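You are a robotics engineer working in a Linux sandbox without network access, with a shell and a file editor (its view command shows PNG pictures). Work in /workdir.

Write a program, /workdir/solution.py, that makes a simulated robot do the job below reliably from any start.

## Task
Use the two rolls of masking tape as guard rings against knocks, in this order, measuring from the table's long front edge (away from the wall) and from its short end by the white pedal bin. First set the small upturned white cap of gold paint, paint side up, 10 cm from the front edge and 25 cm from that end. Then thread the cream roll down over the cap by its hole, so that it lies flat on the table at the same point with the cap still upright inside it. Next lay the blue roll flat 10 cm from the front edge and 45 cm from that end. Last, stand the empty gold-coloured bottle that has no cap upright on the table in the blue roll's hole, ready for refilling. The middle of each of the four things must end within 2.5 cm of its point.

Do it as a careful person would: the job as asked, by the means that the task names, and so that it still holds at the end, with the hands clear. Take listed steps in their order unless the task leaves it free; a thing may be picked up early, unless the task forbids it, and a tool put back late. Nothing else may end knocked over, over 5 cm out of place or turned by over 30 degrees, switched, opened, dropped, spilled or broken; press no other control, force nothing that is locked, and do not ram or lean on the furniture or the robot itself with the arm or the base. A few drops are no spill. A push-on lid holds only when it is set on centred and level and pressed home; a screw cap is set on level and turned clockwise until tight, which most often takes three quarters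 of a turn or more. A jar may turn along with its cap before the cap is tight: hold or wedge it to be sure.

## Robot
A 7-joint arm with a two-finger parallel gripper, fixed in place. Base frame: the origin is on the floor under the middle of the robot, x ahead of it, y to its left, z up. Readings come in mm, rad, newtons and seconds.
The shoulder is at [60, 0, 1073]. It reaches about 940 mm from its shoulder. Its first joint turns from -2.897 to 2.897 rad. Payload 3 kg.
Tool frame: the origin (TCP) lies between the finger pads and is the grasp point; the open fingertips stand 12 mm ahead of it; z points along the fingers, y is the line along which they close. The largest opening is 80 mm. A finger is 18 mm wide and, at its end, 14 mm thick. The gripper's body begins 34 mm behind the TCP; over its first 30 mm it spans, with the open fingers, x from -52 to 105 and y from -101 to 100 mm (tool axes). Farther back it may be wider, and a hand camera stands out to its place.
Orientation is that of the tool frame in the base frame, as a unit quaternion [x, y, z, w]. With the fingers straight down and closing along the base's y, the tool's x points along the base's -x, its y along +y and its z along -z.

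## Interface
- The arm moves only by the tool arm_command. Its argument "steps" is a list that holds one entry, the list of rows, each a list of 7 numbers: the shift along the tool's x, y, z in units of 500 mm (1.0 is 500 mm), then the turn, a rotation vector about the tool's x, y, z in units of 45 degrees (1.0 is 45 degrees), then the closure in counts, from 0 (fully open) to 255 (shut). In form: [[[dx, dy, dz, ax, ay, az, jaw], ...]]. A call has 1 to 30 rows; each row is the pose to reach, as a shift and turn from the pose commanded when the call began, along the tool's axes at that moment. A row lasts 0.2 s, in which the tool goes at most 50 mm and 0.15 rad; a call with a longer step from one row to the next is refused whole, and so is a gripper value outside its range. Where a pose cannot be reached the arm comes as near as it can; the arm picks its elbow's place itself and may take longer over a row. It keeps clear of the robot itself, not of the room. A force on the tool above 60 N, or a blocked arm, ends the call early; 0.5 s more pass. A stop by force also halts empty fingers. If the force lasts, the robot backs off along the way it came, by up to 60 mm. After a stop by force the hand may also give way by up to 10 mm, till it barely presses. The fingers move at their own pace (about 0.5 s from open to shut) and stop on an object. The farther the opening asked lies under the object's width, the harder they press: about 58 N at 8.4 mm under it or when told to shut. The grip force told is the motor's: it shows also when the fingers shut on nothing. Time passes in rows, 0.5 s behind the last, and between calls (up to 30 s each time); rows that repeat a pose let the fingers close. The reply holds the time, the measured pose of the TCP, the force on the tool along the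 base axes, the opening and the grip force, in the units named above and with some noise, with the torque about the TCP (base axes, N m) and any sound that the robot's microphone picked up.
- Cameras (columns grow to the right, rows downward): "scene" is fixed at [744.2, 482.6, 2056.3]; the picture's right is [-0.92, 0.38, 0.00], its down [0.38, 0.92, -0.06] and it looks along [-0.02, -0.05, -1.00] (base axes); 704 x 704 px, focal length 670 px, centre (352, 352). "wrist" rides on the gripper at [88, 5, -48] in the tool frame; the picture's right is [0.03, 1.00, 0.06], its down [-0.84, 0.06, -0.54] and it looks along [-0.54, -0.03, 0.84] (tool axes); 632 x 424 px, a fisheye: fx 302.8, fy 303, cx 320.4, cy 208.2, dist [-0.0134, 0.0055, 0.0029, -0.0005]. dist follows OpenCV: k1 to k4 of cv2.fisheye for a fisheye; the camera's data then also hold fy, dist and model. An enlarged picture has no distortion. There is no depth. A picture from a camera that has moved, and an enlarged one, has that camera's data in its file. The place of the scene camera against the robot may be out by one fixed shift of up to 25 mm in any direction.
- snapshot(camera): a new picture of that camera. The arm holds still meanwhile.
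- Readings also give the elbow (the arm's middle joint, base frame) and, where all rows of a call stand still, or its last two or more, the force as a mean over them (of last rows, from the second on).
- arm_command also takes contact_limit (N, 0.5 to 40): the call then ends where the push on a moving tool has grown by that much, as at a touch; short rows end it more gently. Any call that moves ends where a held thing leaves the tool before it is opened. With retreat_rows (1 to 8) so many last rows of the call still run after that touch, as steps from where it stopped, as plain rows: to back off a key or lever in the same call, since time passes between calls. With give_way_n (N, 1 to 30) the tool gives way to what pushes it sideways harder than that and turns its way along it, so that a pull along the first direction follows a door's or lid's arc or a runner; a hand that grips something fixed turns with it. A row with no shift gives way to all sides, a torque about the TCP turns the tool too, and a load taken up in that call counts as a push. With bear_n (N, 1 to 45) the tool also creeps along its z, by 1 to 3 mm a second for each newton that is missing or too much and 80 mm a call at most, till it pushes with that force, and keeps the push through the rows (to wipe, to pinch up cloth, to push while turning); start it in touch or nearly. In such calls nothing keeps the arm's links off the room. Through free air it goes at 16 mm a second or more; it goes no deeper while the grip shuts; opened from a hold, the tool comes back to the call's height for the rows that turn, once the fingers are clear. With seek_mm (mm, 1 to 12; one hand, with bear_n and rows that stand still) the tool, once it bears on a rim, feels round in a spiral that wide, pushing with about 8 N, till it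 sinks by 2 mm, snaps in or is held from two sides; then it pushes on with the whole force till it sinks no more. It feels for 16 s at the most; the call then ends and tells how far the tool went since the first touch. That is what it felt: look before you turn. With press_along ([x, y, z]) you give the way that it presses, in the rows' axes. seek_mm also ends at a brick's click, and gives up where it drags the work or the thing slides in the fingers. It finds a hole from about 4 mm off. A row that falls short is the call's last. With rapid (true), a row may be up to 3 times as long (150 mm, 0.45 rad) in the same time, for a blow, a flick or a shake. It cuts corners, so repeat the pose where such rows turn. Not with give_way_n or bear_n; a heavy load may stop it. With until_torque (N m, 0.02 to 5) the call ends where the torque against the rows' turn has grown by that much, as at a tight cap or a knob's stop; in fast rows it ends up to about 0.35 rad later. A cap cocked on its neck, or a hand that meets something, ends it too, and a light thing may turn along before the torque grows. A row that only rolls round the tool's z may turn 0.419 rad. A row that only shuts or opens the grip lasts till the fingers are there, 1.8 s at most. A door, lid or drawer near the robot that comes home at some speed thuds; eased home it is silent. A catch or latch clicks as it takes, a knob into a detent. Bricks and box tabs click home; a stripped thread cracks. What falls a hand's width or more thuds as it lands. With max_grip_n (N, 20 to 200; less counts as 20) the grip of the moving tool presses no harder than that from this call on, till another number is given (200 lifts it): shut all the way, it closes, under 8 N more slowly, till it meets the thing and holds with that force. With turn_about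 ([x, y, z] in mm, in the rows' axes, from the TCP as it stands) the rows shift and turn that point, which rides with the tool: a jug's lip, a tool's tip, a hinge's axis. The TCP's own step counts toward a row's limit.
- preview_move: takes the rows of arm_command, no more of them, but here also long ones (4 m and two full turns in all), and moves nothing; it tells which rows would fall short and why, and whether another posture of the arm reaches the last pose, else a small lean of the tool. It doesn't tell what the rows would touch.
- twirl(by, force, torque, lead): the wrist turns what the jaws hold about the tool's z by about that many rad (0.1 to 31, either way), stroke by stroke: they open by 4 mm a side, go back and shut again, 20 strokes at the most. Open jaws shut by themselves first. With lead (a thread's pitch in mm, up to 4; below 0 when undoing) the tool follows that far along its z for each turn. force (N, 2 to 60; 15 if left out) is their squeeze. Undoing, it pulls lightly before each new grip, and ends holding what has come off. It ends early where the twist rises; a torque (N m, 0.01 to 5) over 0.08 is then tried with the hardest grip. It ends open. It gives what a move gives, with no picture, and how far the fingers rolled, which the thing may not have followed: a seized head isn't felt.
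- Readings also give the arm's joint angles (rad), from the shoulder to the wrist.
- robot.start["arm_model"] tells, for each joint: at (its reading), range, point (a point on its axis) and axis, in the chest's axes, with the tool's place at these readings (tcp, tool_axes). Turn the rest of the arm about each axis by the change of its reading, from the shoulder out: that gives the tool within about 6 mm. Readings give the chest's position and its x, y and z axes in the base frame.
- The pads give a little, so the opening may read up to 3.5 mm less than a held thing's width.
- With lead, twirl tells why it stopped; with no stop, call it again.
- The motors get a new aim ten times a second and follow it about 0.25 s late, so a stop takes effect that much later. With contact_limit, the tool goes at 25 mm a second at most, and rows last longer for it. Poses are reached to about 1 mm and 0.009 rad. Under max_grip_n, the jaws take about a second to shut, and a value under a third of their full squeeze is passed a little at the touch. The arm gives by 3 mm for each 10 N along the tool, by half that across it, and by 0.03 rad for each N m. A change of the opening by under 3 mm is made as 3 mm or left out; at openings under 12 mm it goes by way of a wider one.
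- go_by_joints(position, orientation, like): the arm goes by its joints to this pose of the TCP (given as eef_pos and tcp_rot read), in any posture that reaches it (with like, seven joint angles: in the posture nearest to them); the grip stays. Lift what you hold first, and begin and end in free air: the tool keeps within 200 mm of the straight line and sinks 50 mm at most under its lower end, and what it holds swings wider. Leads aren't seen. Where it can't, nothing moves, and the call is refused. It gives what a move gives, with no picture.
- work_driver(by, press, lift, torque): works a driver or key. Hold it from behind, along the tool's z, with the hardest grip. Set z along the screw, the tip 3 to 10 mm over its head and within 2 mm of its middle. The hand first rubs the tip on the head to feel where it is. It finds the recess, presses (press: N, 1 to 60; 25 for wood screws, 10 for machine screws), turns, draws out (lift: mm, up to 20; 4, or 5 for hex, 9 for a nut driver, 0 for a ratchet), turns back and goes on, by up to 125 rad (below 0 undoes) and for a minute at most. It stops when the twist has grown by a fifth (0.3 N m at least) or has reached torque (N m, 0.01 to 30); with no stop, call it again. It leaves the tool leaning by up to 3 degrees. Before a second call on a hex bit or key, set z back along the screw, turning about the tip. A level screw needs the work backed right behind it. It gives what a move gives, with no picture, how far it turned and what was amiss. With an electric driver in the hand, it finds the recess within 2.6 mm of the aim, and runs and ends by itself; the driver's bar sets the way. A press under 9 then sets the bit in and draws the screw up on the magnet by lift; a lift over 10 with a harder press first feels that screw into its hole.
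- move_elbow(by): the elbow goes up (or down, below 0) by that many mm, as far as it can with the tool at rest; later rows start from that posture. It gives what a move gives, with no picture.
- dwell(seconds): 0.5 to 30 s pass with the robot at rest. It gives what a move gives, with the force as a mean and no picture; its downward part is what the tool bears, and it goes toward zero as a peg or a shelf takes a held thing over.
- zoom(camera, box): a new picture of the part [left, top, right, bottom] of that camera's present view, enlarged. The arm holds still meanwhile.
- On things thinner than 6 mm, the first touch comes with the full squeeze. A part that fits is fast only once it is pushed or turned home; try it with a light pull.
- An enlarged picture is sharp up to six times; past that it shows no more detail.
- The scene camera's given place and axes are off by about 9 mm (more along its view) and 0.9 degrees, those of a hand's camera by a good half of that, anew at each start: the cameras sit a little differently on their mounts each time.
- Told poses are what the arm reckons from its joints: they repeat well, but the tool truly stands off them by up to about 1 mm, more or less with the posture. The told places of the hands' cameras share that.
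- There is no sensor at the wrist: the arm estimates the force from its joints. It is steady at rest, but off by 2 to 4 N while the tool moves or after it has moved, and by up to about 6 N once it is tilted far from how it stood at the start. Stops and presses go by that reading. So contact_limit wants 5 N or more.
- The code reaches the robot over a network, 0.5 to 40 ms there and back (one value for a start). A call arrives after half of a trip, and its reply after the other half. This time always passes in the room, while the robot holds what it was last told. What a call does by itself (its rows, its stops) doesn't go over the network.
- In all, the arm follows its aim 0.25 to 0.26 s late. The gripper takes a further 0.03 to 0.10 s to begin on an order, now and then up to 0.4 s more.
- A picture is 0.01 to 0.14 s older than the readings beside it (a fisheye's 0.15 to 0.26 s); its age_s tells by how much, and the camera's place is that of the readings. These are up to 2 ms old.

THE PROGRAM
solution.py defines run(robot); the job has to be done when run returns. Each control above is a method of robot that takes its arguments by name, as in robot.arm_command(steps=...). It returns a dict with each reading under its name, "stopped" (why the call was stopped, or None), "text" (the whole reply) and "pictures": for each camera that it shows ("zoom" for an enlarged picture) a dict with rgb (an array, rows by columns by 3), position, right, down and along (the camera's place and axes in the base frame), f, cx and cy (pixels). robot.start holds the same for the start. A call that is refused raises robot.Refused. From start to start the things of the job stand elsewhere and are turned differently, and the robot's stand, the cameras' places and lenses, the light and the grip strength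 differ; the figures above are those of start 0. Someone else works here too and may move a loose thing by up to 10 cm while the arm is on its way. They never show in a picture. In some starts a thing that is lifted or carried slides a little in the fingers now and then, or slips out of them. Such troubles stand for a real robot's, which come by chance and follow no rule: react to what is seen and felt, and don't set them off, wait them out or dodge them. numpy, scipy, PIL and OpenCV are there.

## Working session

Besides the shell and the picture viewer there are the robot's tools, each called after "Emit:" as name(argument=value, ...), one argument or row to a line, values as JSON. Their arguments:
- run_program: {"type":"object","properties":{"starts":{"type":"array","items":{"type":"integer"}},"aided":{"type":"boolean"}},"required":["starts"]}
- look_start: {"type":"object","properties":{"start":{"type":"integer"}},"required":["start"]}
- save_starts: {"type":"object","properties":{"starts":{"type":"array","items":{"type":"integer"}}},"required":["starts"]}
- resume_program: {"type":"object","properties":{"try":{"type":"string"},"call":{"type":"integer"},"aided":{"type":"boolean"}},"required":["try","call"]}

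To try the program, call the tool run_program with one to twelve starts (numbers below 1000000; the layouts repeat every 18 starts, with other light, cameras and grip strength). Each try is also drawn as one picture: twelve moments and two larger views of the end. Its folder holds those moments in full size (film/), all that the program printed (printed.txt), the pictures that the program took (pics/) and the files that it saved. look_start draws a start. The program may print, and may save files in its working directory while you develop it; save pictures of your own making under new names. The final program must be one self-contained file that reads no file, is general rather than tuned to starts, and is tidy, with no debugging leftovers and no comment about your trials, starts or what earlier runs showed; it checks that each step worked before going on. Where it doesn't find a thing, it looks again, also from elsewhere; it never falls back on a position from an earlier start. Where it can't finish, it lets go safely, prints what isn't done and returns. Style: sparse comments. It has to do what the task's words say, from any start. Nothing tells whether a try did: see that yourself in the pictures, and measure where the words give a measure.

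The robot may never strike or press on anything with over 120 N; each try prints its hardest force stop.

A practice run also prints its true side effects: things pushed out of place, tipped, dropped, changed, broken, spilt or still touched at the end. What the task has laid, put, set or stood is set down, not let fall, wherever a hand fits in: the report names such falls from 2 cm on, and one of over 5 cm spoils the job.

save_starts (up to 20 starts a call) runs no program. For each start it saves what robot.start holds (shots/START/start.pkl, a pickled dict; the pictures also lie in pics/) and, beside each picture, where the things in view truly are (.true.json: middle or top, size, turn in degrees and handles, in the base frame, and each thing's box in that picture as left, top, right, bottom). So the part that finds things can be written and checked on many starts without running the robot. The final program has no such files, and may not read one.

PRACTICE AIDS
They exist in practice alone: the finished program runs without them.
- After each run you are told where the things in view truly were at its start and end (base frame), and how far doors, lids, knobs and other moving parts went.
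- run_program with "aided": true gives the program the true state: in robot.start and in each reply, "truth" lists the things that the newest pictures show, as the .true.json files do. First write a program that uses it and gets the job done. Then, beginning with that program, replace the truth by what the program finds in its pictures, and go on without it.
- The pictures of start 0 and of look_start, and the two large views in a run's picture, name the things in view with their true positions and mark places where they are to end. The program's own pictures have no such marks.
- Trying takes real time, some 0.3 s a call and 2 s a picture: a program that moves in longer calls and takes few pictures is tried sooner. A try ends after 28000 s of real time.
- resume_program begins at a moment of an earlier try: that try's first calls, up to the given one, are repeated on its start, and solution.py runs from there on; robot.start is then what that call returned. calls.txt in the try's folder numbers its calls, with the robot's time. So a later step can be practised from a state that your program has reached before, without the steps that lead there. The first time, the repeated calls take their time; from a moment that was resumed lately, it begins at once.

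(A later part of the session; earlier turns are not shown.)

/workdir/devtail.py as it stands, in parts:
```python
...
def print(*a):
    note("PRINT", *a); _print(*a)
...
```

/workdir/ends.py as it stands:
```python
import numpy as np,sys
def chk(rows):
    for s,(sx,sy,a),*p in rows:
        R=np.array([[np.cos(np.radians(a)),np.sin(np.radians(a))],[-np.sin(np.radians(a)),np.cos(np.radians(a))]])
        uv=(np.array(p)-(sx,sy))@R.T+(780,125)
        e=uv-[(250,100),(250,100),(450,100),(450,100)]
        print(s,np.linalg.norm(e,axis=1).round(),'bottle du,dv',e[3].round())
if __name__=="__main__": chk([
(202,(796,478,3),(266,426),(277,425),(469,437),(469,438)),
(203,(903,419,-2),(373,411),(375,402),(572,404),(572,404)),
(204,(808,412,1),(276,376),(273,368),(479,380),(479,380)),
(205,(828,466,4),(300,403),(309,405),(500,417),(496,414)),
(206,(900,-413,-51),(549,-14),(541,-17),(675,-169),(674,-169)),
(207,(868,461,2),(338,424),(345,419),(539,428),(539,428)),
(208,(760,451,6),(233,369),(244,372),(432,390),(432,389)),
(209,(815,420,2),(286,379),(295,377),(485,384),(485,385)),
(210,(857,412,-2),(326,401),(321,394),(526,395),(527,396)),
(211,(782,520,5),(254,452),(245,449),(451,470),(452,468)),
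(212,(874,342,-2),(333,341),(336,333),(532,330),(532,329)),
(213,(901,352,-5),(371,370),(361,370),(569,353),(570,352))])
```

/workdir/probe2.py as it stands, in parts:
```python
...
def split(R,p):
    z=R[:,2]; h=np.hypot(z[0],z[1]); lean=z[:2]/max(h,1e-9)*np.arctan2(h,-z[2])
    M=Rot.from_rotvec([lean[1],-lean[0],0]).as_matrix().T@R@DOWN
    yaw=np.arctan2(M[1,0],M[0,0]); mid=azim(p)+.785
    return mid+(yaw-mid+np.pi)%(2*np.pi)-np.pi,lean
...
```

Emit:
run_program(
  starts=[302,303,304,305,306,307,308,309,310,311,312,313],
  aided=false,
)

```text
start 302: the program ran to its end; ended at 225 s after 126 calls; force stops 0; side effects: none; picture: runs/042_start302/film.png
truly, at the start (base frame, mm): upturned cap of gold paint middle [598.0, 344.0, 774.0], turned -1.0 degrees; bare front strip top [874.0, 342.0, 765.0], turned -2.0 degrees; masking tape middle [244.0, 453.0, 777.0], turned -64.0 degrees; masking tape middle [797.0, 364.0, 777.0], turned -80.0 degrees; empty uncapped paint bottle middle [383.0, 473.0, 813.0], turned -176.0 degrees
truly, at the end (base frame, mm): upturned cap of gold paint middle [335.0, 336.0, 774.0], turned -4.0 degrees; bare front strip top [874.0, 342.0, 765.0], turned -2.0 degrees; masking tape middle [340.0, 327.0, 777.0], turned -49.0 degrees; masking tape middle [543.0, 328.0, 777.0], turned -96.0 degrees; empty uncapped paint bottle middle [543.0, 326.0, 813.0], turned -177.0 degrees; white mixing cup middle [606.0, 535.0, 782.0], turned 55.0 degrees; turntable plate middle [518.0, 608.0, 808.0], turned to 0.0 degrees (shut 0.0, open 360.0); turntable stand middle [518.0, 608.0, 782.0], turned 9.0 degrees; wooden stir stick middle [279.0, 551.0, 766.0], turned -6.0 degrees; gold paint bottle cap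 middle [638.0, 721.0, 857.0], turned 44.0 degrees; rinse jar middle [543.0, 732.0, 810.0], turned -38.0 degrees; gold paint bottle middle [638.0, 721.0, 813.0], turned 44.0 degrees; stubby yellow brush middle [231.0, 594.0, 771.0], turned -9.0 degrees; black timer case middle [838.0, 614.0, 811.0], turned -41.0 degrees; fine black brush middle [253.0, 643.0, 768.0], turned -3.0 degrees
truly, parts that move: turntable plate turns from 0 (shut) to 360 (open) degrees: 0 at the start, 0 to 0 on the way, 0 at the end
Done: the cap stands in the cream roll and the bottle in the blue roll, each at its point.

start 303: the program ran to its end; ended at 226 s after 119 calls; force stops 0; side effects: none; picture: runs/042_start303/film.png
truly, at the start (base frame, mm): upturned cap of gold paint middle [621.0, 353.0, 770.0], turned -149.0 degrees; bare front strip top [901.0, 352.0, 761.0], turned -5.0 degrees; masking tape middle [222.0, 489.0, 773.0], turned -42.0 degrees; masking tape middle [768.0, 393.0, 773.0], turned 73.0 degrees; empty uncapped paint bottle middle [446.0, 510.0, 809.0], turned 63.0 degrees
truly, at the end (base frame, mm): upturned cap of gold paint middle [370.0, 371.0, 770.0], turned 165.0 degrees; bare front strip top [901.0, 352.0, 761.0], turned -5.0 degrees; masking tape middle [366.0, 363.0, 773.0], turned -43.0 degrees; masking tape middle [569.0, 355.0, 773.0], turned 74.0 degrees; empty uncapped paint bottle middle [569.0, 356.0, 809.0], turned 63.0 degrees; turntable plate middle [557.0, 633.0, 804.0], turned to 0.0 degrees (shut 0.0, open 360.0); turntable stand middle [557.0, 633.0, 778.0], turned -20.0 degrees; white mixing cup middle [714.0, 647.0, 777.0], turned -46.0 degrees; wooden stir stick middle [324.0, 598.0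, 762.0], turned 33.0 degrees; gold paint bottle cap middle [677.0, 748.0, 853.0], turned 15.0 degrees; gold paint bottle middle [677.0, 748.0, 809.0], turned 15.0 degrees; fine black brush middle [314.0, 671.0, 764.0], turned -12.0 degrees; rinse jar middle [559.0, 768.0, 806.0], turned 39.0 degrees; stubby yellow brush middle [245.0, 606.0, 767.0], turned 23.0 degrees
truly, parts that move: turntable plate turns from 0 (shut) to 360 (open) degrees: 0 at the start, 0 to 0 on the way, 0 at the end
Done: the cap stands in the cream roll and the bottle in the blue roll, each at its point.

start 304: the program ran to its end; ended at 234 s after 125 calls; force stops 0; side effects: none; picture: runs/042_start304/film.png
truly, at the start (base frame, mm): upturned cap of gold paint middle [547.0, 591.0, 763.0], turned -91.0 degrees; bare front strip top [824.0, 504.0, 754.0], turned 6.0 degrees; masking tape middle [135.0, 517.0, 765.0], turned -171.0 degrees; masking tape middle [525.0, 483.0, 765.0], turned -137.0 degrees; empty uncapped paint bottle middle [685.0, 593.0, 801.0], turned 79.0 degrees; wooden stir stick middle [147.0, 608.0, 754.0], turned -2.0 degrees; stubby yellow brush middle [238.0, 645.0, 760.0], turned -21.0 degrees; fine black brush middle [183.0, 708.0, 756.0], turned 1.0 degrees
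truly, at the end (base frame, mm): upturned cap of gold paint middle [296.0, 424.0, 763.0], turned -94.0 degrees; bare front strip top [824.0, 504.0, 754.0], turned 6.0 degrees; masking tape middle [294.0, 414.0, 765.0], turned -172.0 degrees; masking tape middle [498.0, 444.0, 765.0], turned -137.0 degrees; empty uncapped paint bottle middle [496.0, 442.0, 801.0], turned 79.0 degrees; turntable plate middle [420.0, 703.0, 796.0], turned to 0.0 degrees (shut 0.0, open 360.0); white mixing cup middle [608.0, 674.0, 770.0], turned 43.0 degrees; turntable stand middle [420.0, 703.0, 771.0], turned -6.0 degrees; stubby yellow brush middle [238.0, 645.0, 760.0], turned -21.0 degrees; gold paint bottle cap middle [545.0, 857.0, 846.0], turned 4.0 degrees; blue mixing cup middle [334.0, 797.0, 770.0], turned -54.0 degrees; wooden stir stick middle [147.0, 608.0, 754.0], turned -2.0 degrees; fine black brush middle [183.0, 708.0, 756.0], turned 1.0 degrees; gold paint bottle middle [545.0, 857.0, 802.0], turned 4.0 degrees
truly, parts that move: turntable plate turns from 0 (shut) to 360 (open) degrees: 0 at the start, 0 to 0 on the way, 0 at the end
Done: the cap stands in the cream roll and the bottle in the blue roll, each at its point.

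start 305: the program ran to its end; ended at 220 s after 119 calls; force stops 0; side effects: none; picture: runs/042_start305/film.png
truly, at the start (base frame, mm): upturned cap of gold paint middle [392.0, 516.0, 779.0], turned -130.0 degrees; bare front strip top [814.0, 393.0, 770.0], turned -1.0 degrees; masking tape middle [264.0, 479.0, 782.0], turned 39.0 degrees; masking tape middle [787.0, 399.0, 782.0], turned -169.0 degrees; empty uncapped paint bottle middle [460.0, 531.0, 818.0], turned -150.0 degrees; turntable plate middle [435.0, 635.0, 812.0], turned to 0.0 degrees (shut 0.0, open 360.0); turntable stand middle [435.0, 635.0, 787.0], turned -2.0 degrees; white mixing cup middle [556.0, 608.0, 786.0], turned -42.0 degrees; stubby yellow brush middle [184.0, 587.0, 776.0], turned -4.0 degrees; wooden stir stick middle [125.0, 558.0, 771.0], turned -16.0 degrees; fine black brush middle [205.0, 672.0, 773.0], turned -8.0 degrees
truly, at the end (base frame, mm): upturned cap of gold paint middle [285.0, 374.0, 779.0], turned -100.0 degrees; bare front strip top [814.0, 393.0, 770.0], turned -1.0 degrees; masking tape middle [276.0, 371.0, 782.0], turned 11.0 degrees; masking tape middle [484.0, 373.0, 782.0], turned -166.0 degrees; empty uncapped paint bottle middle [484.0, 372.0, 818.0], turned -150.0 degrees; turntable plate middle [435.0, 635.0, 812.0], turned to 0.0 degrees (shut 0.0, open 360.0); white mixing cup middle [556.0, 608.0, 786.0], turned -42.0 degrees; turntable stand middle [435.0, 635.0, 787.0], turned -2.0 degrees; stubby yellow brush middle [184.0, 587.0, 776.0], turned -4.0 degrees; gold paint bottle cap middle [578.0, 765.0, 862.0], turned 4.0 degrees; gold paint bottle middle [578.0, 765.0, 818.0], turned 4.0 degrees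; fine black brush middle [205.0, 672.0, 773.0], turned -8.0 degrees; blue mixing cup middle [368.0, 762.0, 786.0], turned -16.0 degrees; wooden stir stick middle [125.0, 558.0, 771.0], turned -16.0 degrees
truly, parts that move: turntable plate turns from 0 (shut) to 360 (open) degrees: 0 at the start, 0 to 0 on the way, 0 at the end
Done: the cap stands in the cream roll and the bottle in the blue roll, each at its point.

start 306: the program ran to its end; ended at 214 s after 117 calls; force stops 0; side effects: none; picture: runs/042_start306/film.png
truly, at the start (base frame, mm): upturned cap of gold paint middle [448.0, 531.0, 767.0], turned -178.0 degrees; bare front strip top [855.0, 471.0, 758.0], turned 3.0 degrees; masking tape middle [296.0, 513.0, 771.0], turned 91.0 degrees; masking tape middle [738.0, 466.0, 771.0], turned -120.0 degrees; empty uncapped paint bottle middle [613.0, 551.0, 806.0], turned 102.0 degrees; wooden stir stick middle [236.0, 601.0, 759.0], turned 17.0 degrees; stubby yellow brush middle [223.0, 678.0, 764.0], turned -5.0 degrees; fine black brush middle [233.0, 716.0, 761.0], turned 2.0 degrees; wide red brush middle [208.0, 762.0, 763.0], turned 6.0 degrees; turntable plate middle [468.0, 703.0, 801.0], turned to 0.0 degrees (shut 0.0, open 360.0)
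truly, at the end (base frame, mm): upturned cap of gold paint middle [327.0, 418.0, 767.0], turned -178.0 degrees; bare front strip top [855.0, 471.0, 758.0], turned 3.0 degrees; masking tape middle [322.0, 412.0, 771.0], turned 91.0 degrees; masking tape middle [526.0, 427.0, 771.0], turned -121.0 degrees; empty uncapped paint bottle middle [527.0, 427.0, 806.0], turned 103.0 degrees; turntable plate middle [468.0, 703.0, 801.0], turned to 0.0 degrees (shut 0.0, open 360.0); turntable stand middle [468.0, 703.0, 775.0], turned 5.0 degrees; white mixing cup middle [647.0, 699.0, 774.0], turned -11.0 degrees; wooden stir stick middle [236.0, 601.0, 759.0], turned 17.0 degrees; stubby yellow brush middle [223.0, 678.0, 764.0], turned -5.0 degrees; gold paint bottle cap middle [597.0, 847.0, 850.0], turned 56.0 degrees; blue mixing cup middle [369.0, 802.0, 774.0], turned -42.0 degrees; fine black brush middle [233.0, 716.0, 761.0], turned 2.0 degrees; gold paint bottle middle [597.0, 847.0, 806.0], turned 56.0 degrees
truly, parts that move: turntable plate turns from 0 (shut) to 360 (open) degrees: 0 at the start, 0 to 0 on the way, 0 at the end
Done: the cap stands in the cream roll and the bottle in the blue roll, each at its point.

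start 307: the program ran to its end; ended at 227 s after 123 calls; force stops 0; side effects: none; picture: runs/042_start307/film.png
truly, at the start (base frame, mm): upturned cap of gold paint middle [356.0, 548.0, 766.0], turned -144.0 degrees; bare front strip top [781.0, 441.0, 756.0], turned 3.0 degrees; masking tape middle [81.0, 472.0, 769.0], turned 78.0 degrees; masking tape middle [477.0, 419.0, 769.0], turned -171.0 degrees; empty uncapped paint bottle middle [689.0, 533.0, 804.0], turned -21.0 degrees; turntable plate middle [388.0, 665.0, 799.0], turned to 0.0 degrees (shut 0.0, open 360.0)
truly, at the end (base frame, mm): upturned cap of gold paint middle [254.0, 389.0, 765.0], turned -114.0 degrees; bare front strip top [781.0, 441.0, 756.0], turned 3.0 degrees; masking tape middle [262.0, 382.0, 769.0], turned 79.0 degrees; masking tape middle [454.0, 400.0, 769.0], turned -170.0 degrees; empty uncapped paint bottle middle [454.0, 400.0, 804.0], turned -21.0 degrees; turntable plate middle [388.0, 665.0, 799.0], turned to 0.0 degrees (shut 0.0, open 360.0); turntable stand middle [388.0, 665.0, 773.0], turned 0.0 degrees; white mixing cup middle [580.0, 650.0, 773.0], turned 21.0 degrees; stubby yellow brush middle [168.0, 633.0, 762.0], turned 18.0 degrees; gold paint bottle cap middle [521.0, 796.0, 848.0], turned 43.0 degrees; gold paint bottle middle [521.0, 796.0, 804.0], turned 43.0 degrees; wooden stir stick middle [93.0, 588.0, 757.0], turned -7.0 degrees
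truly, parts that move: turntable plate turns from 0 (shut) to 360 (open) degrees: 0 at the start, 0 to 0 on the way, 0 at the end
Done: the cap stands in the cream roll and the bottle in the blue roll, each at its point.

start 308: the program ran to its end; ended at 242 s after 139 calls; force stops 1, the hardest at 60 N; side effects: none; picture: runs/042_start308/film.png
truly, at the start (base frame, mm): upturned cap of gold paint middle [488.0, 476.0, 764.0], turned 91.0 degrees; bare front strip top [883.0, 408.0, 755.0], turned 2.0 degrees; masking tape middle [138.0, 451.0, 768.0], turned -82.0 degrees; masking tape middle [674.0, 392.0, 768.0], turned -67.0 degrees; empty uncapped paint bottle middle [601.0, 501.0, 803.0], turned 23.0 degrees; wooden stir stick middle [200.0, 584.0, 756.0], turned -33.0 degrees; stubby yellow brush middle [251.0, 590.0, 761.0], turned 21.0 degrees; fine black brush middle [269.0, 659.0, 758.0], turned -10.0 degrees; wide red brush middle [241.0, 710.0, 760.0], turned 5.0 degrees; turntable plate middle [497.0, 632.0, 798.0], turned to -0.0 degrees (shut 0.0, open 360.0); sponge middle [308.0, 798.0, 771.0]; turntable stand middle [497.0, 632.0, 772.0], turned 24.0 degrees
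truly, at the end (base frame, mm): upturned cap of gold paint middle [354.0, 364.0, 764.0], turned 91.0 degrees; bare front strip top [883.0, 408.0, 755.0], turned 2.0 degrees; masking tape middle [346.0, 358.0, 768.0], turned -85.0 degrees; masking tape middle [553.0, 372.0, 768.0], turned -81.0 degrees; empty uncapped paint bottle middle [553.0, 370.0, 803.0], turned 23.0 degrees; turntable plate middle [497.0, 632.0, 798.0], turned to -0.0 degrees (shut 0.0, open 360.0); turntable stand middle [497.0, 632.0, 772.0], turned 24.0 degrees; white mixing cup middle [670.0, 613.0, 771.0], turned -43.0 degrees; stubby yellow brush middle [251.0, 590.0, 761.0], turned 21.0 degrees; gold paint bottle cap middle [639.0, 776.0, 847.0], turned 48.0 degrees; fine black brush middle [269.0, 659.0, 758.0], turned -10.0 degrees; gold paint bottle middle [639.0, 776.0, 803.0], turned 48.0 degrees; rinse jar middle [557.0, 787.0, 800.0], turned 0.0 degrees; blue mixing cup middle [446.0, 772.0, 771.0], turned -21.0 degrees; wooden stir stick middle [200.0, 584.0, 756.0], turned -33.0 degrees
truly, parts that move: turntable plate turns from 0 (shut) to 360 (open) degrees: -0 at the start, -0 to -0 on the way, -0 at the end
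Starting again with the blue roll: the blue roll is not where it was.
Done: the cap stands in the cream roll and the bottle in the blue roll, each at its point.

start 309: the program ran to its end; ended at 249 s after 139 calls; force stops 0; side effects: none; picture: runs/042_start309/film.png
truly, at the start (base frame, mm): upturned cap of gold paint middle [544.0, 460.0, 771.0], turned 50.0 degrees; bare front strip top [846.0, 437.0, 761.0], turned 0.0 degrees; masking tape middle [163.0, 528.0, 774.0], turned -44.0 degrees; masking tape middle [757.0, 434.0, 774.0], turned -33.0 degrees; empty uncapped paint bottle middle [384.0, 528.0, 809.0], turned -87.0 degrees; wooden stir stick middle [254.0, 608.0, 762.0], turned -2.0 degrees; stubby yellow brush middle [153.0, 636.0, 768.0], turned -6.0 degrees; turntable plate middle [477.0, 681.0, 804.0], turned to 0.0 degrees (shut 0.0, open 360.0); turntable stand middle [477.0, 681.0, 778.0], turned -22.0 degrees; fine black brush middle [227.0, 715.0, 764.0], turned -5.0 degrees; white mixing cup middle [598.0, 618.0, 778.0], turned -7.0 degrees
truly, at the end (base frame, mm): upturned cap of gold paint middle [316.0, 410.0, 771.0], turned 80.0 degrees; bare front strip top [846.0, 437.0, 761.0], turned 0.0 degrees; masking tape middle [315.0, 401.0, 774.0], turned -44.0 degrees; masking tape middle [516.0, 409.0, 774.0], turned -35.0 degrees; empty uncapped paint bottle middle [516.0, 409.0, 809.0], turned -88.0 degrees; white mixing cup middle [598.0, 618.0, 778.0], turned -7.0 degrees; turntable plate middle [477.0, 681.0, 804.0], turned to 0.0 degrees (shut 0.0, open 360.0); turntable stand middle [477.0, 681.0, 778.0], turned -22.0 degrees; wooden stir stick middle [254.0, 608.0, 762.0], turned -2.0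 degrees; gold paint bottle cap middle [590.0, 825.0, 853.0], turned 40.0 degrees; fine black brush middle [227.0, 715.0, 764.0], turned -5.0 degrees; gold paint bottle middle [590.0, 825.0, 809.0], turned 40.0 degrees; blue mixing cup middle [377.0, 808.0, 778.0], turned 8.0 degrees; stubby yellow brush middle [153.0, 636.0, 768.0], turned -6.0 degrees
truly, parts that move: turntable plate turns from 0 (shut) to 360 (open) degrees: 0 at the start, 0 to 0 on the way, 0 at the end
Starting again with the blue roll: the blue roll is not where it was.
Done: the cap stands in the cream roll and the bottle in the blue roll, each at its point.

start 310: the program ran to its end; ended at 301 s after 166 calls; force stops 0; side effects: none; picture: runs/042_start310/film.png
truly, at the start (base frame, mm): upturned cap of gold paint middle [469.0, 530.0, 775.0], turned -80.0 degrees; bare front strip top [796.0, 478.0, 766.0], turned 3.0 degrees; masking tape middle [158.0, 556.0, 779.0], turned -7.0 degrees; masking tape middle [668.0, 519.0, 779.0], turned -35.0 degrees; empty uncapped paint bottle middle [530.0, 553.0, 814.0], turned -29.0 degrees; stubby yellow brush middle [133.0, 651.0, 772.0], turned 16.0 degrees; wooden stir stick middle [193.0, 642.0, 767.0], turned 2.0 degrees; fine black brush middle [132.0, 727.0, 769.0], turned 13.0 degrees; wide red brush middle [165.0, 773.0, 771.0], turned 7.0 degrees; sanding block middle [75.0, 867.0, 781.0], turned 93.0 degrees
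truly, at the end (base frame, mm): upturned cap of gold paint middle [270.0, 427.0, 775.0], turned -49.0 degrees; bare front strip top [796.0, 478.0, 766.0], turned 3.0 degrees; masking tape middle [279.0, 425.0, 779.0], turned -8.0 degrees; masking tape middle [466.0, 438.0, 779.0], turned -31.0 degrees; empty uncapped paint bottle middle [465.0, 437.0, 814.0], turned -29.0 degrees; turntable plate middle [404.0, 709.0, 809.0], turned to 0.0 degrees (shut 0.0, open 360.0); white mixing cup middle [561.0, 660.0, 782.0], turned 16.0 degrees; turntable stand middle [404.0, 709.0, 783.0], turned 49.0 degrees; wooden stir stick middle [193.0, 642.0, 767.0], turned 2.0 degrees; gold paint bottle cap middle [539.0, 837.0, 858.0], turned 16.0 degrees; stubby yellow brush middle [133.0, 651.0, 772.0], turned 16.0 degrees; rinse jar middle [450.0, 846.0, 811.0], turned 2.0 degrees; gold paint bottle middle [539.0, 837.0, 814.0], turned 16.0 degrees; blue mixing cup middle [297.0, 829.0, 782.0], turned 7.0 degrees
truly, parts that move: turntable plate turns from 0 (shut) to 360 (open) degrees: 0 at the start, 0 to 0 on the way, 0 at the end
Starting again with the bottle: the blue roll is not where it was.
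Done: the cap stands in the cream roll and the bottle in the blue roll, each at its point.

start 311: the program ran to its end; ended at 266 s after 139 calls; force stops 0; side effects: none; picture: runs/042_start311/film.png
truly, at the start (base frame, mm): upturned cap of gold paint middle [620.0, 351.0, 767.0], turned -44.0 degrees; bare front strip top [903.0, 419.0, 758.0], turned -2.0 degrees; masking tape middle [270.0, 502.0, 771.0], turned -162.0 degrees; masking tape middle [834.0, 435.0, 771.0], turned -63.0 degrees; empty uncapped paint bottle middle [567.0, 542.0, 806.0], turned 23.0 degrees; wooden stir stick middle [298.0, 602.0, 759.0], turned -21.0 degrees; stubby yellow brush middle [241.0, 646.0, 764.0], turned -8.0 degrees; fine black brush middle [282.0, 692.0, 761.0], turned -6.0 degrees
truly, at the end (base frame, mm): upturned cap of gold paint middle [372.0, 409.0, 767.0], turned -44.0 degrees; bare front strip top [903.0, 419.0, 758.0], turned -2.0 degrees; masking tape middle [376.0, 401.0, 771.0], turned -160.0 degrees; masking tape middle [572.0, 401.0, 771.0], turned -66.0 degrees; empty uncapped paint bottle middle [572.0, 399.0, 806.0], turned 23.0 degrees; turntable plate middle [532.0, 668.0, 800.0], turned to 0.0 degrees (shut 0.0, open 360.0); turntable stand middle [532.0, 668.0, 775.0], turned 38.0 degrees; white mixing cup middle [699.0, 691.0, 774.0], turned 31.0 degrees; wooden stir stick middle [298.0, 602.0, 759.0], turned -21.0 degrees; gold paint bottle cap middle [681.0, 811.0, 850.0], turned 64.0 degrees; blue mixing cup middle [462.0, 788.0, 774.0], turned 26.0 degrees; fine black brush middle [282.0, 692.0, 761.0], turned -6.0 degrees; stubby yellow brush middle [241.0, 646.0, 764.0], turned -8.0 degrees; gold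 paint bottle middle [681.0, 811.0, 806.0], turned 64.0 degrees
truly, parts that move: turntable plate turns from 0 (shut) to 360 (open) degrees: 0 at the start, 0 to 0 on the way, 0 at the end
Done: the cap stands in the cream roll and the bottle in the blue roll, each at its point.

start 312: the program ran to its end; ended at 220 s after 117 calls; force stops 0; side effects: none; picture: runs/042_start312/film.png
truly, at the start (base frame, mm): upturned cap of gold paint middle [412.0, 470.0, 764.0], turned 143.0 degrees; bare front strip top [808.0, 412.0, 755.0], turned 1.0 degrees; masking tape middle [104.0, 505.0, 768.0], turned 27.0 degrees; masking tape middle [499.0, 419.0, 768.0], turned -88.0 degrees; empty uncapped paint bottle middle [619.0, 519.0, 803.0], turned -59.0 degrees
truly, at the end (base frame, mm): upturned cap of gold paint middle [278.0, 378.0, 764.0], turned 143.0 degrees; bare front strip top [808.0, 412.0, 755.0], turned 1.0 degrees; masking tape middle [276.0, 367.0, 768.0], turned 26.0 degrees; masking tape middle [478.0, 378.0, 768.0], turned -89.0 degrees; empty uncapped paint bottle middle [477.0, 376.0, 803.0], turned -59.0 degrees; turntable plate middle [440.0, 647.0, 798.0], turned to 0.0 degrees (shut 0.0, open 360.0); white mixing cup middle [601.0, 592.0, 771.0], turned -54.0 degrees; turntable stand middle [440.0, 647.0, 772.0], turned 10.0 degrees; wooden stir stick middle [199.0, 559.0, 756.0], turned -39.0 degrees; stubby yellow brush middle [215.0, 639.0, 761.0], turned 4.0 degrees; gold paint bottle cap middle [546.0, 790.0, 847.0], turned -31.0 degrees; gold paint bottle middle [546.0, 790.0, 803.0], turned -31.0 degrees
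truly, parts that move: turntable plate turns from 0 (shut) to 360 (open) degrees: 0 at the start, 0 to 0 on the way, 0 at the end
Done: the cap stands in the cream roll and the bottle in the blue roll, each at its point.

start 313: the program ran to its end; ended at 222 s after 125 calls; force stops 0; side effects: none; picture: runs/042_start313/film.png
truly, at the start (base frame, mm): upturned cap of gold paint middle [400.0, 426.0, 761.0], turned -154.0 degrees; bare front strip top [828.0, 466.0, 752.0], turned 4.0 degrees; masking tape middle [170.0, 494.0, 764.0], turned 53.0 degrees; masking tape middle [511.0, 484.0, 764.0], turned 120.0 degrees; empty uncapped paint bottle middle [740.0, 555.0, 799.0], turned -139.0 degrees; wooden stir stick middle [184.0, 580.0, 752.0], turned -15.0 degrees
truly, at the end (base frame, mm): upturned cap of gold paint middle [301.0, 402.0, 761.0], turned -154.0 degrees; bare front strip top [828.0, 466.0, 752.0], turned 4.0 degrees; masking tape middle [310.0, 397.0, 764.0], turned 53.0 degrees; masking tape middle [501.0, 417.0, 764.0], turned 120.0 degrees; empty uncapped paint bottle middle [500.0, 415.0, 799.0], turned -139.0 degrees; turntable plate middle [447.0, 688.0, 794.0], turned to -0.0 degrees (shut 0.0, open 360.0); turntable stand middle [447.0, 688.0, 769.0], turned 21.0 degrees; white mixing cup middle [615.0, 700.0, 768.0], turned -6.0 degrees; wooden stir stick middle [184.0, 580.0, 752.0], turned -15.0 degrees; gold paint bottle cap middle [553.0, 816.0, 844.0], turned 22.0 degrees; gold paint bottle middle [553.0, 816.0, 800.0], turned 22.0 degrees; fine black brush middle [196.0, 694.0, 754.0], turned -10.0 degrees; rinse jar middle [437.0, 841.0, 797.0], turned 37.0 degrees
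truly, parts that move: turntable plate turns from 0 (shut) to 360 (open) degrees: -0 at the start, -0 to -0 on the way, -0 at the end
Done: the cap stands in the cream roll and the bottle in the blue roll, each at its point.
```

```bash
cd /workdir && cat > solution.py <<'EOF'
def run(robot):
    print(robot.start["stopped"], robot.start["eef_pos"], robot.start["opening"], robot.start["joint angles"])
EOF
python - <<'EOF'
from ends import chk
chk([
(302,(874,342,-2),(335,336),(340,327),(543,328),(543,326)),
(303,(901,352,-5),(370,371),(366,363),(569,355),(569,356)),
(304,(824,504,6),(296,424),(294,414),(498,444),(496,442)),
(305,(814,393,-1),(285,374),(276,371),(484,373),(484,372)),
(306,(855,471,3),(327,418),(322,412),(526,427),(527,427)),
(307,(781,441,3),(254,389),(262,382),(454,400),(454,400)),
(308,(883,408,2),(354,364),(346,358),(553,372),(553,370)),
(309,(846,437,0),(316,410),(315,401),(516,409),(516,409)),
(310,(796,478,3),(270,427),(279,425),(466,438),(465,437)),
(311,(903,419,-2),(372,409),(376,401),(572,401),(572,399)),
(312,(808,412,1),(278,378),(276,367),(478,378),(477,376)),
(313,(828,466,4),(301,402),(310,397),(501,417),(500,415))])
EOF
sed -n 25,139p runs/042_start308/calls.txt | awk '{printf "%s:%s%s ", $1, ($4=="snapshot"?"S":sprintf("%.1f",$2-p)), ""; p=$2}'
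```

```text
302 [8. 9. 1. 3.] bottle du,dv [-0. -3.]
303 [ 2. 11.  1.  1.] bottle du,dv [-1.  0.]
304 [ 4. 11.  1.  4.] bottle du,dv [-3. -2.]
305 [ 4. 10.  1.  2.] bottle du,dv [ 0. -2.]
306 [0. 8. 2. 2.] bottle du,dv [ 0. -2.]
307 [ 1. 11.  2.  2.] bottle du,dv [1. 1.]
308 [ 1. 10.  1.  2.] bottle du,dv [-1. -1.]
309 [ 2. 11.  3.  3.] bottle du,dv [ 0. -3.]
310 [ 3. 11.  3.  3.] bottle du,dv [-3.  1.]
311 [ 4. 12.  5.  7.] bottle du,dv [-0. -7.]
312 [ 1. 11.  3.  5.] bottle du,dv [-2. -5.]
313 [ 2. 11.  1.  3.] bottle du,dv [-1. -3.]
25:61.9 26:S 27:3.8 28:S 29:3.1 30:S 31:2.9 32:1.4 33:3.4 34:3.7 35:1.9 36:1.7 37:7.3 38:1.1 39:S 40:1.9 41:1.3 42:S 43:2.7 44:1.4 45:1.4 46:2.7 47:S 48:1.6 49:3.3 50:1.3 51:1.7 52:1.5 53:1.3 54:3.1 55:S 56:3.6 57:S 58:1.6 59:S 60:5.0 61:1.1 62:S 63:1.8 64:2.5 65:S 66:2.6 67:1.5 68:1.4 69:S 70:3.3 71:S 72:2.0 73:3.3 74:1.3 75:1.7 76:1.5 77:1.5 78:2.3 79:S 80:2.4 81:S 82:1.7 83:S 84:4.4 85:1.1 86:S 87:1.6 88:1.3 89:S 90:1.8 91:1.3 92:3.7 93:S 94:1.6 95:S 96:2.0 97:S 98:4.9 99:S 100:3.5 101:1.1 102:S 103:1.5 104:1.4 105:S 106:2.6 107:1.3 108:1.4 109:1.5 110:S 111:1.5 112:4.0 113:1.3 114:1.8 115:1.5 116:1.5 117:1.5 118:S 119:2.8 120:1.1 121:S 122:1.4 123:1.3 124:S 125:3.5 126:1.3 127:1.1 128:1.1 129:1.6 130:2.3 131:S 132:2.4 133:3.9 134:1.7 135:1.7 136:1.2 137:1.3 138:1.9 139:S 
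```

Emit:
resume_program(
  try="042_start308",
  call=49,
)

```text
start 308: the program ran to its end; ended at 109 s after 0 calls; force stops 1, the hardest at 60 N; side effects: gold cap is still touched; picture: runs/043_start308/film.png
truly, at the start (base frame, mm): upturned cap of gold paint middle [488.0, 476.0, 764.0], turned 91.0 degrees; bare front strip top [883.0, 408.0, 755.0], turned 2.0 degrees; masking tape middle [138.0, 451.0, 768.0], turned -82.0 degrees; masking tape middle [674.0, 392.0, 768.0], turned -67.0 degrees; empty uncapped paint bottle middle [601.0, 501.0, 803.0], turned 23.0 degrees; wooden stir stick middle [200.0, 584.0, 756.0], turned -33.0 degrees; stubby yellow brush middle [251.0, 590.0, 761.0], turned 21.0 degrees; fine black brush middle [269.0, 659.0, 758.0], turned -10.0 degrees; wide red brush middle [241.0, 710.0, 760.0], turned 5.0 degrees; turntable plate middle [497.0, 632.0, 798.0], turned to -0.0 degrees (shut 0.0, open 360.0); sponge middle [308.0, 798.0, 771.0]; turntable stand middle [497.0, 632.0, 772.0], turned 24.0 degrees
truly, at the end (base frame, mm): upturned cap of gold paint middle [354.0, 364.0, 764.0], turned 91.0 degrees; bare front strip top [883.0, 408.0, 755.0], turned 2.0 degrees; masking tape middle [138.0, 451.0, 768.0], turned -82.0 degrees; masking tape middle [674.0, 392.0, 768.0], turned -67.0 degrees; empty uncapped paint bottle middle [601.0, 501.0, 803.0], turned 23.0 degrees; stubby yellow brush middle [251.0, 590.0, 761.0], turned 21.0 degrees; wooden stir stick middle [200.0, 584.0, 756.0], turned -33.0 degrees; fine black brush middle [269.0, 659.0, 758.0], turned -10.0 degrees; turntable stand middle [497.0, 632.0, 772.0], turned 24.0 degrees; turntable plate middle [497.0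, 632.0, 798.0], turned to -0.0 degrees (shut 0.0, open 360.0); wide red brush middle [241.0, 710.0, 760.0], turned 5.0 degrees; white mixing cup middle [670.0, 613.0, 771.0], turned -43.0 degrees; blue mixing cup middle [446.0, 772.0, 771.0], turned -21.0 degrees; sponge middle [308.0, 798.0, 771.0]
truly, parts that move: turntable plate turns from 0 (shut) to 360 (open) degrees: -0 at the start, -0 to -0 on the way, -0 at the end
stopped in row 14: the force on the tool changed by as much as was asked; the commanded pose now lies on the row's line, as far along as the tool got [352.9, 363.2, 771.6] 30.8 [1.108, 0.421, -0.171, 2.468, 0.258, 0.271, -0.131]
```

Emit:
resume_program(
  try="042_start308",
  call=34,
)

```text
start 308: the program ran to its end; ended at 80 s after 0 calls; force stops 0; side effects: none; picture: runs/044_start308/film.png
truly, at the start (base frame, mm): upturned cap of gold paint middle [488.0, 476.0, 764.0], turned 91.0 degrees; bare front strip top [883.0, 408.0, 755.0], turned 2.0 degrees; masking tape middle [138.0, 451.0, 768.0], turned -82.0 degrees; masking tape middle [674.0, 392.0, 768.0], turned -67.0 degrees; empty uncapped paint bottle middle [601.0, 501.0, 803.0], turned 23.0 degrees; wooden stir stick middle [200.0, 584.0, 756.0], turned -33.0 degrees; stubby yellow brush middle [251.0, 590.0, 761.0], turned 21.0 degrees; fine black brush middle [269.0, 659.0, 758.0], turned -10.0 degrees; wide red brush middle [241.0, 710.0, 760.0], turned 5.0 degrees; turntable plate middle [497.0, 632.0, 798.0], turned to -0.0 degrees (shut 0.0, open 360.0); sponge middle [308.0, 798.0, 771.0]; turntable stand middle [497.0, 632.0, 772.0], turned 24.0 degrees
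truly, at the end (base frame, mm): upturned cap of gold paint middle [488.0, 476.0, 764.0], turned 91.0 degrees; bare front strip top [883.0, 408.0, 755.0], turned 2.0 degrees; masking tape middle [138.0, 451.0, 768.0], turned -82.0 degrees; masking tape middle [674.0, 392.0, 768.0], turned -67.0 degrees; empty uncapped paint bottle middle [601.0, 501.0, 803.0], turned 23.0 degrees; stubby yellow brush middle [251.0, 590.0, 761.0], turned 21.0 degrees; wooden stir stick middle [200.0, 584.0, 756.0], turned -33.0 degrees; fine black brush middle [269.0, 659.0, 758.0], turned -10.0 degrees; turntable stand middle [497.0, 632.0, 772.0], turned 24.0 degrees; turntable plate middle [497.0, 632.0, 798.0], turned to -0.0 degrees (shut 0.0, open 360.0); wide red brush middle [241.0, 710.0, 760.0], turned 5.0 degrees; white mixing cup middle [670.0, 613.0, 771.0], turned -43.0 degrees; blue mixing cup middle [446.0, 772.0, 771.0], turned -21.0 degrees; sponge middle [308.0, 798.0, 771.0]
truly, parts that move: turntable plate turns from 0 (shut) to 360 (open) degrees: -0 at the start, -0 to -0 on the way, -0 at the end
stopped in row 16: the force on the tool changed by as much as was asked; the commanded pose now lies on the row's line, as far along as the tool got [342.8, 372.0, 766.5] 30.4 [1.108, 0.435, -0.145, 2.463, 0.241, 0.257, -0.18]
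```

Emit:
resume_program(
  try="042_start308",
  call=48,
)

```text
start 308: the program ran to its end; ended at 105 s after 0 calls; force stops 1, the hardest at 60 N; side effects: gold cap is still touched; picture: runs/045_start308/film.png
truly, at the start (base frame, mm): upturned cap of gold paint middle [488.0, 476.0, 764.0], turned 91.0 degrees; bare front strip top [883.0, 408.0, 755.0], turned 2.0 degrees; masking tape middle [138.0, 451.0, 768.0], turned -82.0 degrees; masking tape middle [674.0, 392.0, 768.0], turned -67.0 degrees; empty uncapped paint bottle middle [601.0, 501.0, 803.0], turned 23.0 degrees; wooden stir stick middle [200.0, 584.0, 756.0], turned -33.0 degrees; stubby yellow brush middle [251.0, 590.0, 761.0], turned 21.0 degrees; fine black brush middle [269.0, 659.0, 758.0], turned -10.0 degrees; wide red brush middle [241.0, 710.0, 760.0], turned 5.0 degrees; turntable plate middle [497.0, 632.0, 798.0], turned to -0.0 degrees (shut 0.0, open 360.0); sponge middle [308.0, 798.0, 771.0]; turntable stand middle [497.0, 632.0, 772.0], turned 24.0 degrees
truly, at the end (base frame, mm): upturned cap of gold paint middle [354.0, 363.0, 774.0], turned 91.0 degrees; bare front strip top [883.0, 408.0, 755.0], turned 2.0 degrees; masking tape middle [138.0, 451.0, 768.0], turned -82.0 degrees; masking tape middle [674.0, 392.0, 768.0], turned -67.0 degrees; empty uncapped paint bottle middle [601.0, 501.0, 803.0], turned 23.0 degrees; stubby yellow brush middle [251.0, 590.0, 761.0], turned 21.0 degrees; wooden stir stick middle [200.0, 584.0, 756.0], turned -33.0 degrees; fine black brush middle [269.0, 659.0, 758.0], turned -10.0 degrees; turntable plate middle [497.0, 632.0, 798.0], turned to -0.0 degrees (shut 0.0, open 360.0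); turntable stand middle [497.0, 632.0, 772.0], turned 24.0 degrees; wide red brush middle [241.0, 710.0, 760.0], turned 5.0 degrees; white mixing cup middle [670.0, 613.0, 771.0], turned -43.0 degrees; blue mixing cup middle [446.0, 772.0, 771.0], turned -21.0 degrees; sponge middle [308.0, 798.0, 771.0]
truly, parts that move: turntable plate turns from 0 (shut) to 360 (open) degrees: -0 at the start, -0 to -0 on the way, -0 at the end
None [353.1, 362.2, 781.1] 30.8 [1.121, 0.391, -0.187, 2.477, 0.248, 0.29, -0.122]
```

Emit:
resume_program(
  try="042_start308",
  call=44,
)

```text
start 308: the program ran to its end; ended at 100 s after 0 calls; force stops 1, the hardest at 60 N; side effects: gold cap is still touched; picture: runs/046_start308/film.png
truly, at the start (base frame, mm): upturned cap of gold paint middle [488.0, 476.0, 764.0], turned 91.0 degrees; bare front strip top [883.0, 408.0, 755.0], turned 2.0 degrees; masking tape middle [138.0, 451.0, 768.0], turned -82.0 degrees; masking tape middle [674.0, 392.0, 768.0], turned -67.0 degrees; empty uncapped paint bottle middle [601.0, 501.0, 803.0], turned 23.0 degrees; wooden stir stick middle [200.0, 584.0, 756.0], turned -33.0 degrees; stubby yellow brush middle [251.0, 590.0, 761.0], turned 21.0 degrees; fine black brush middle [269.0, 659.0, 758.0], turned -10.0 degrees; wide red brush middle [241.0, 710.0, 760.0], turned 5.0 degrees; turntable plate middle [497.0, 632.0, 798.0], turned to -0.0 degrees (shut 0.0, open 360.0); sponge middle [308.0, 798.0, 771.0]; turntable stand middle [497.0, 632.0, 772.0], turned 24.0 degrees
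truly, at the end (base frame, mm): upturned cap of gold paint middle [488.0, 475.0, 765.0], turned 91.0 degrees; bare front strip top [883.0, 408.0, 755.0], turned 2.0 degrees; masking tape middle [138.0, 451.0, 768.0], turned -82.0 degrees; masking tape middle [674.0, 392.0, 768.0], turned -67.0 degrees; empty uncapped paint bottle middle [601.0, 501.0, 803.0], turned 23.0 degrees; turntable stand middle [497.0, 632.0, 772.0], turned 24.0 degrees; turntable plate middle [497.0, 632.0, 798.0], turned to -0.0 degrees (shut 0.0, open 360.0); white mixing cup middle [670.0, 613.0, 771.0], turned -43.0 degrees; stubby yellow brush middle [251.0, 590.0, 761.0], turned 21.0 degrees; fine black brush middle [269.0, 659.0, 758.0], turned -10.0 degrees; blue mixing cup middle [446.0, 772.0, 771.0], turned -21.0 degrees; wooden stir stick middle [200.0, 584.0, 756.0], turned -33.0 degrees; rinse jar middle [557.0, 787.0, 800.0], turned 0.0 degrees; wide red brush middle [241.0, 710.0, 760.0], turned 5.0 degrees; gold paint bottle middle [639.0, 776.0, 803.0], turned 48.0 degrees; gold paint bottle cap middle [639.0, 776.0, 847.0], turned 48.0 degrees
truly, parts that move: turntable plate turns from 0 (shut) to 360 (open) degrees: -0 at the start, -0 to -0 on the way, -0 at the end
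stopped in row 1: the force on the tool passed its limit at 60 N (the readings are from after the stop); the commanded pose is now the measured one [487.2, 474.4, 770.6] 31.2 [1.045, 0.744, -0.211, 1.829, 0.253, 0.599, -0.155]
```

```bash
cd /workdir && cat > solution.py <<'EOF'
import numpy as np
def run(robot):
    def jaw(w, **k):
        return robot.arm_command(steps=[[[0, 0, 0, 0, 0, 0, 255 * (1 - w / 80)]] * 3], **k)
    def shift(y):
        robot.arm_command(steps=[[[0, y / 500, 0, 0, 0, 0, 255 * (1 - 52 / 80)]] * 2])
    for mode in ("direct", "staged", "direct", "staged"):
        out = []
        for k in range(25):
            s = ""
            if mode == "staged": s = jaw(35)["stopped"] or ""
            o = jaw(0, max_grip_n=20)
            s += o["stopped"] or ""
            out.append(s.split("limit at ")[1][:4] if "limit at" in s else round(o["wrist_force"][2]))
            jaw(52); shift(1.5 * (-1) ** k if k < 24 else 0)
        print(mode, out, o["opening"])
EOF
```

```text
(no output)
```

Emit:
resume_program(
  try="042_start308",
  call=43,
)

```text
start 308: the program ran to its end; ended at 572 s after 350 calls; force stops 1, the hardest at 60 N; side effects: the hand isn't clear of gold cap; picture: runs/047_start308/film.png
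truly, at the start (base frame, mm): upturned cap of gold paint middle [488.0, 476.0, 764.0], turned 91.0 degrees; bare front strip top [883.0, 408.0, 755.0], turned 2.0 degrees; masking tape middle [138.0, 451.0, 768.0], turned -82.0 degrees; masking tape middle [674.0, 392.0, 768.0], turned -67.0 degrees; empty uncapped paint bottle middle [601.0, 501.0, 803.0], turned 23.0 degrees; wooden stir stick middle [200.0, 584.0, 756.0], turned -33.0 degrees; stubby yellow brush middle [251.0, 590.0, 761.0], turned 21.0 degrees; fine black brush middle [269.0, 659.0, 758.0], turned -10.0 degrees; wide red brush middle [241.0, 710.0, 760.0], turned 5.0 degrees; turntable plate middle [497.0, 632.0, 798.0], turned to -0.0 degrees (shut 0.0, open 360.0); sponge middle [308.0, 798.0, 771.0]; turntable stand middle [497.0, 632.0, 772.0], turned 24.0 degrees
truly, at the end (base frame, mm): upturned cap of gold paint middle [491.0, 479.0, 764.0], turned 93.0 degrees; bare front strip top [883.0, 408.0, 755.0], turned 2.0 degrees; masking tape middle [138.0, 451.0, 768.0], turned -82.0 degrees; masking tape middle [674.0, 392.0, 768.0], turned -67.0 degrees; empty uncapped paint bottle middle [601.0, 501.0, 803.0], turned 23.0 degrees; turntable stand middle [497.0, 632.0, 772.0], turned 24.0 degrees; turntable plate middle [497.0, 632.0, 798.0], turned to -0.0 degrees (shut 0.0, open 360.0); white mixing cup middle [670.0, 613.0, 771.0], turned -43.0 degrees; stubby yellow brush middle [251.0, 590.0, 761.0], turned 21.0 degrees; fine black brush middle [269.0, 659.0, 758.0], turned -10.0 degrees; blue mixing cup middle [446.0, 772.0, 771.0], turned -21.0 degrees; wooden stir stick middle [200.0, 584.0, 756.0], turned -33.0 degrees; rinse jar middle [557.0, 787.0, 800.0], turned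 0.0 degrees; wide red brush middle [241.0, 710.0, 760.0], turned 5.0 degrees; gold paint bottle middle [639.0, 776.0, 803.0], turned 48.0 degrees; gold paint bottle cap middle [639.0, 776.0, 847.0], turned 48.0 degrees
truly, parts that move: turntable plate turns from 0 (shut) to 360 (open) degrees: -0 at the start, -0 to -0 on the way, -0 at the end
direct ['60 N', -1, -1, 0, 1, 0, -2, -1, -1, 0, -2, -2, -1, -1, -2, -1, 0, 0, 0, 2, -1, 3, -1, 0, -1] 30.8
staged [-1, 2, -2, 0, 0, 0, 0, -2, 2, -2, -1, 0, 0, 0, -1, 2, -1, -1, -1, 0, -1, 0, -1, -1, -1] 30.8
direct [-1, -1, 0, -1, 0, -1, -1, 0, 0, 0, -1, -1, -2, 0, -2, 0, 0, 0, -1, 1, -1, 0, -1, 0, 0] 30.8
staged [-1, 0, -1, -1, 0, -1, 0, 0, -1, 0, 0, -1, 0, 0, 0, 0, -1, 0, -2, -2, 0, -1, -1, -2, 0] 30.8
```

```bash
cd /workdir && cp solution_final3.py solution.py && md5sum solution.py
```

```text
fd99e6ba2e5f78c173ac516a861d86b6  solution.py
```

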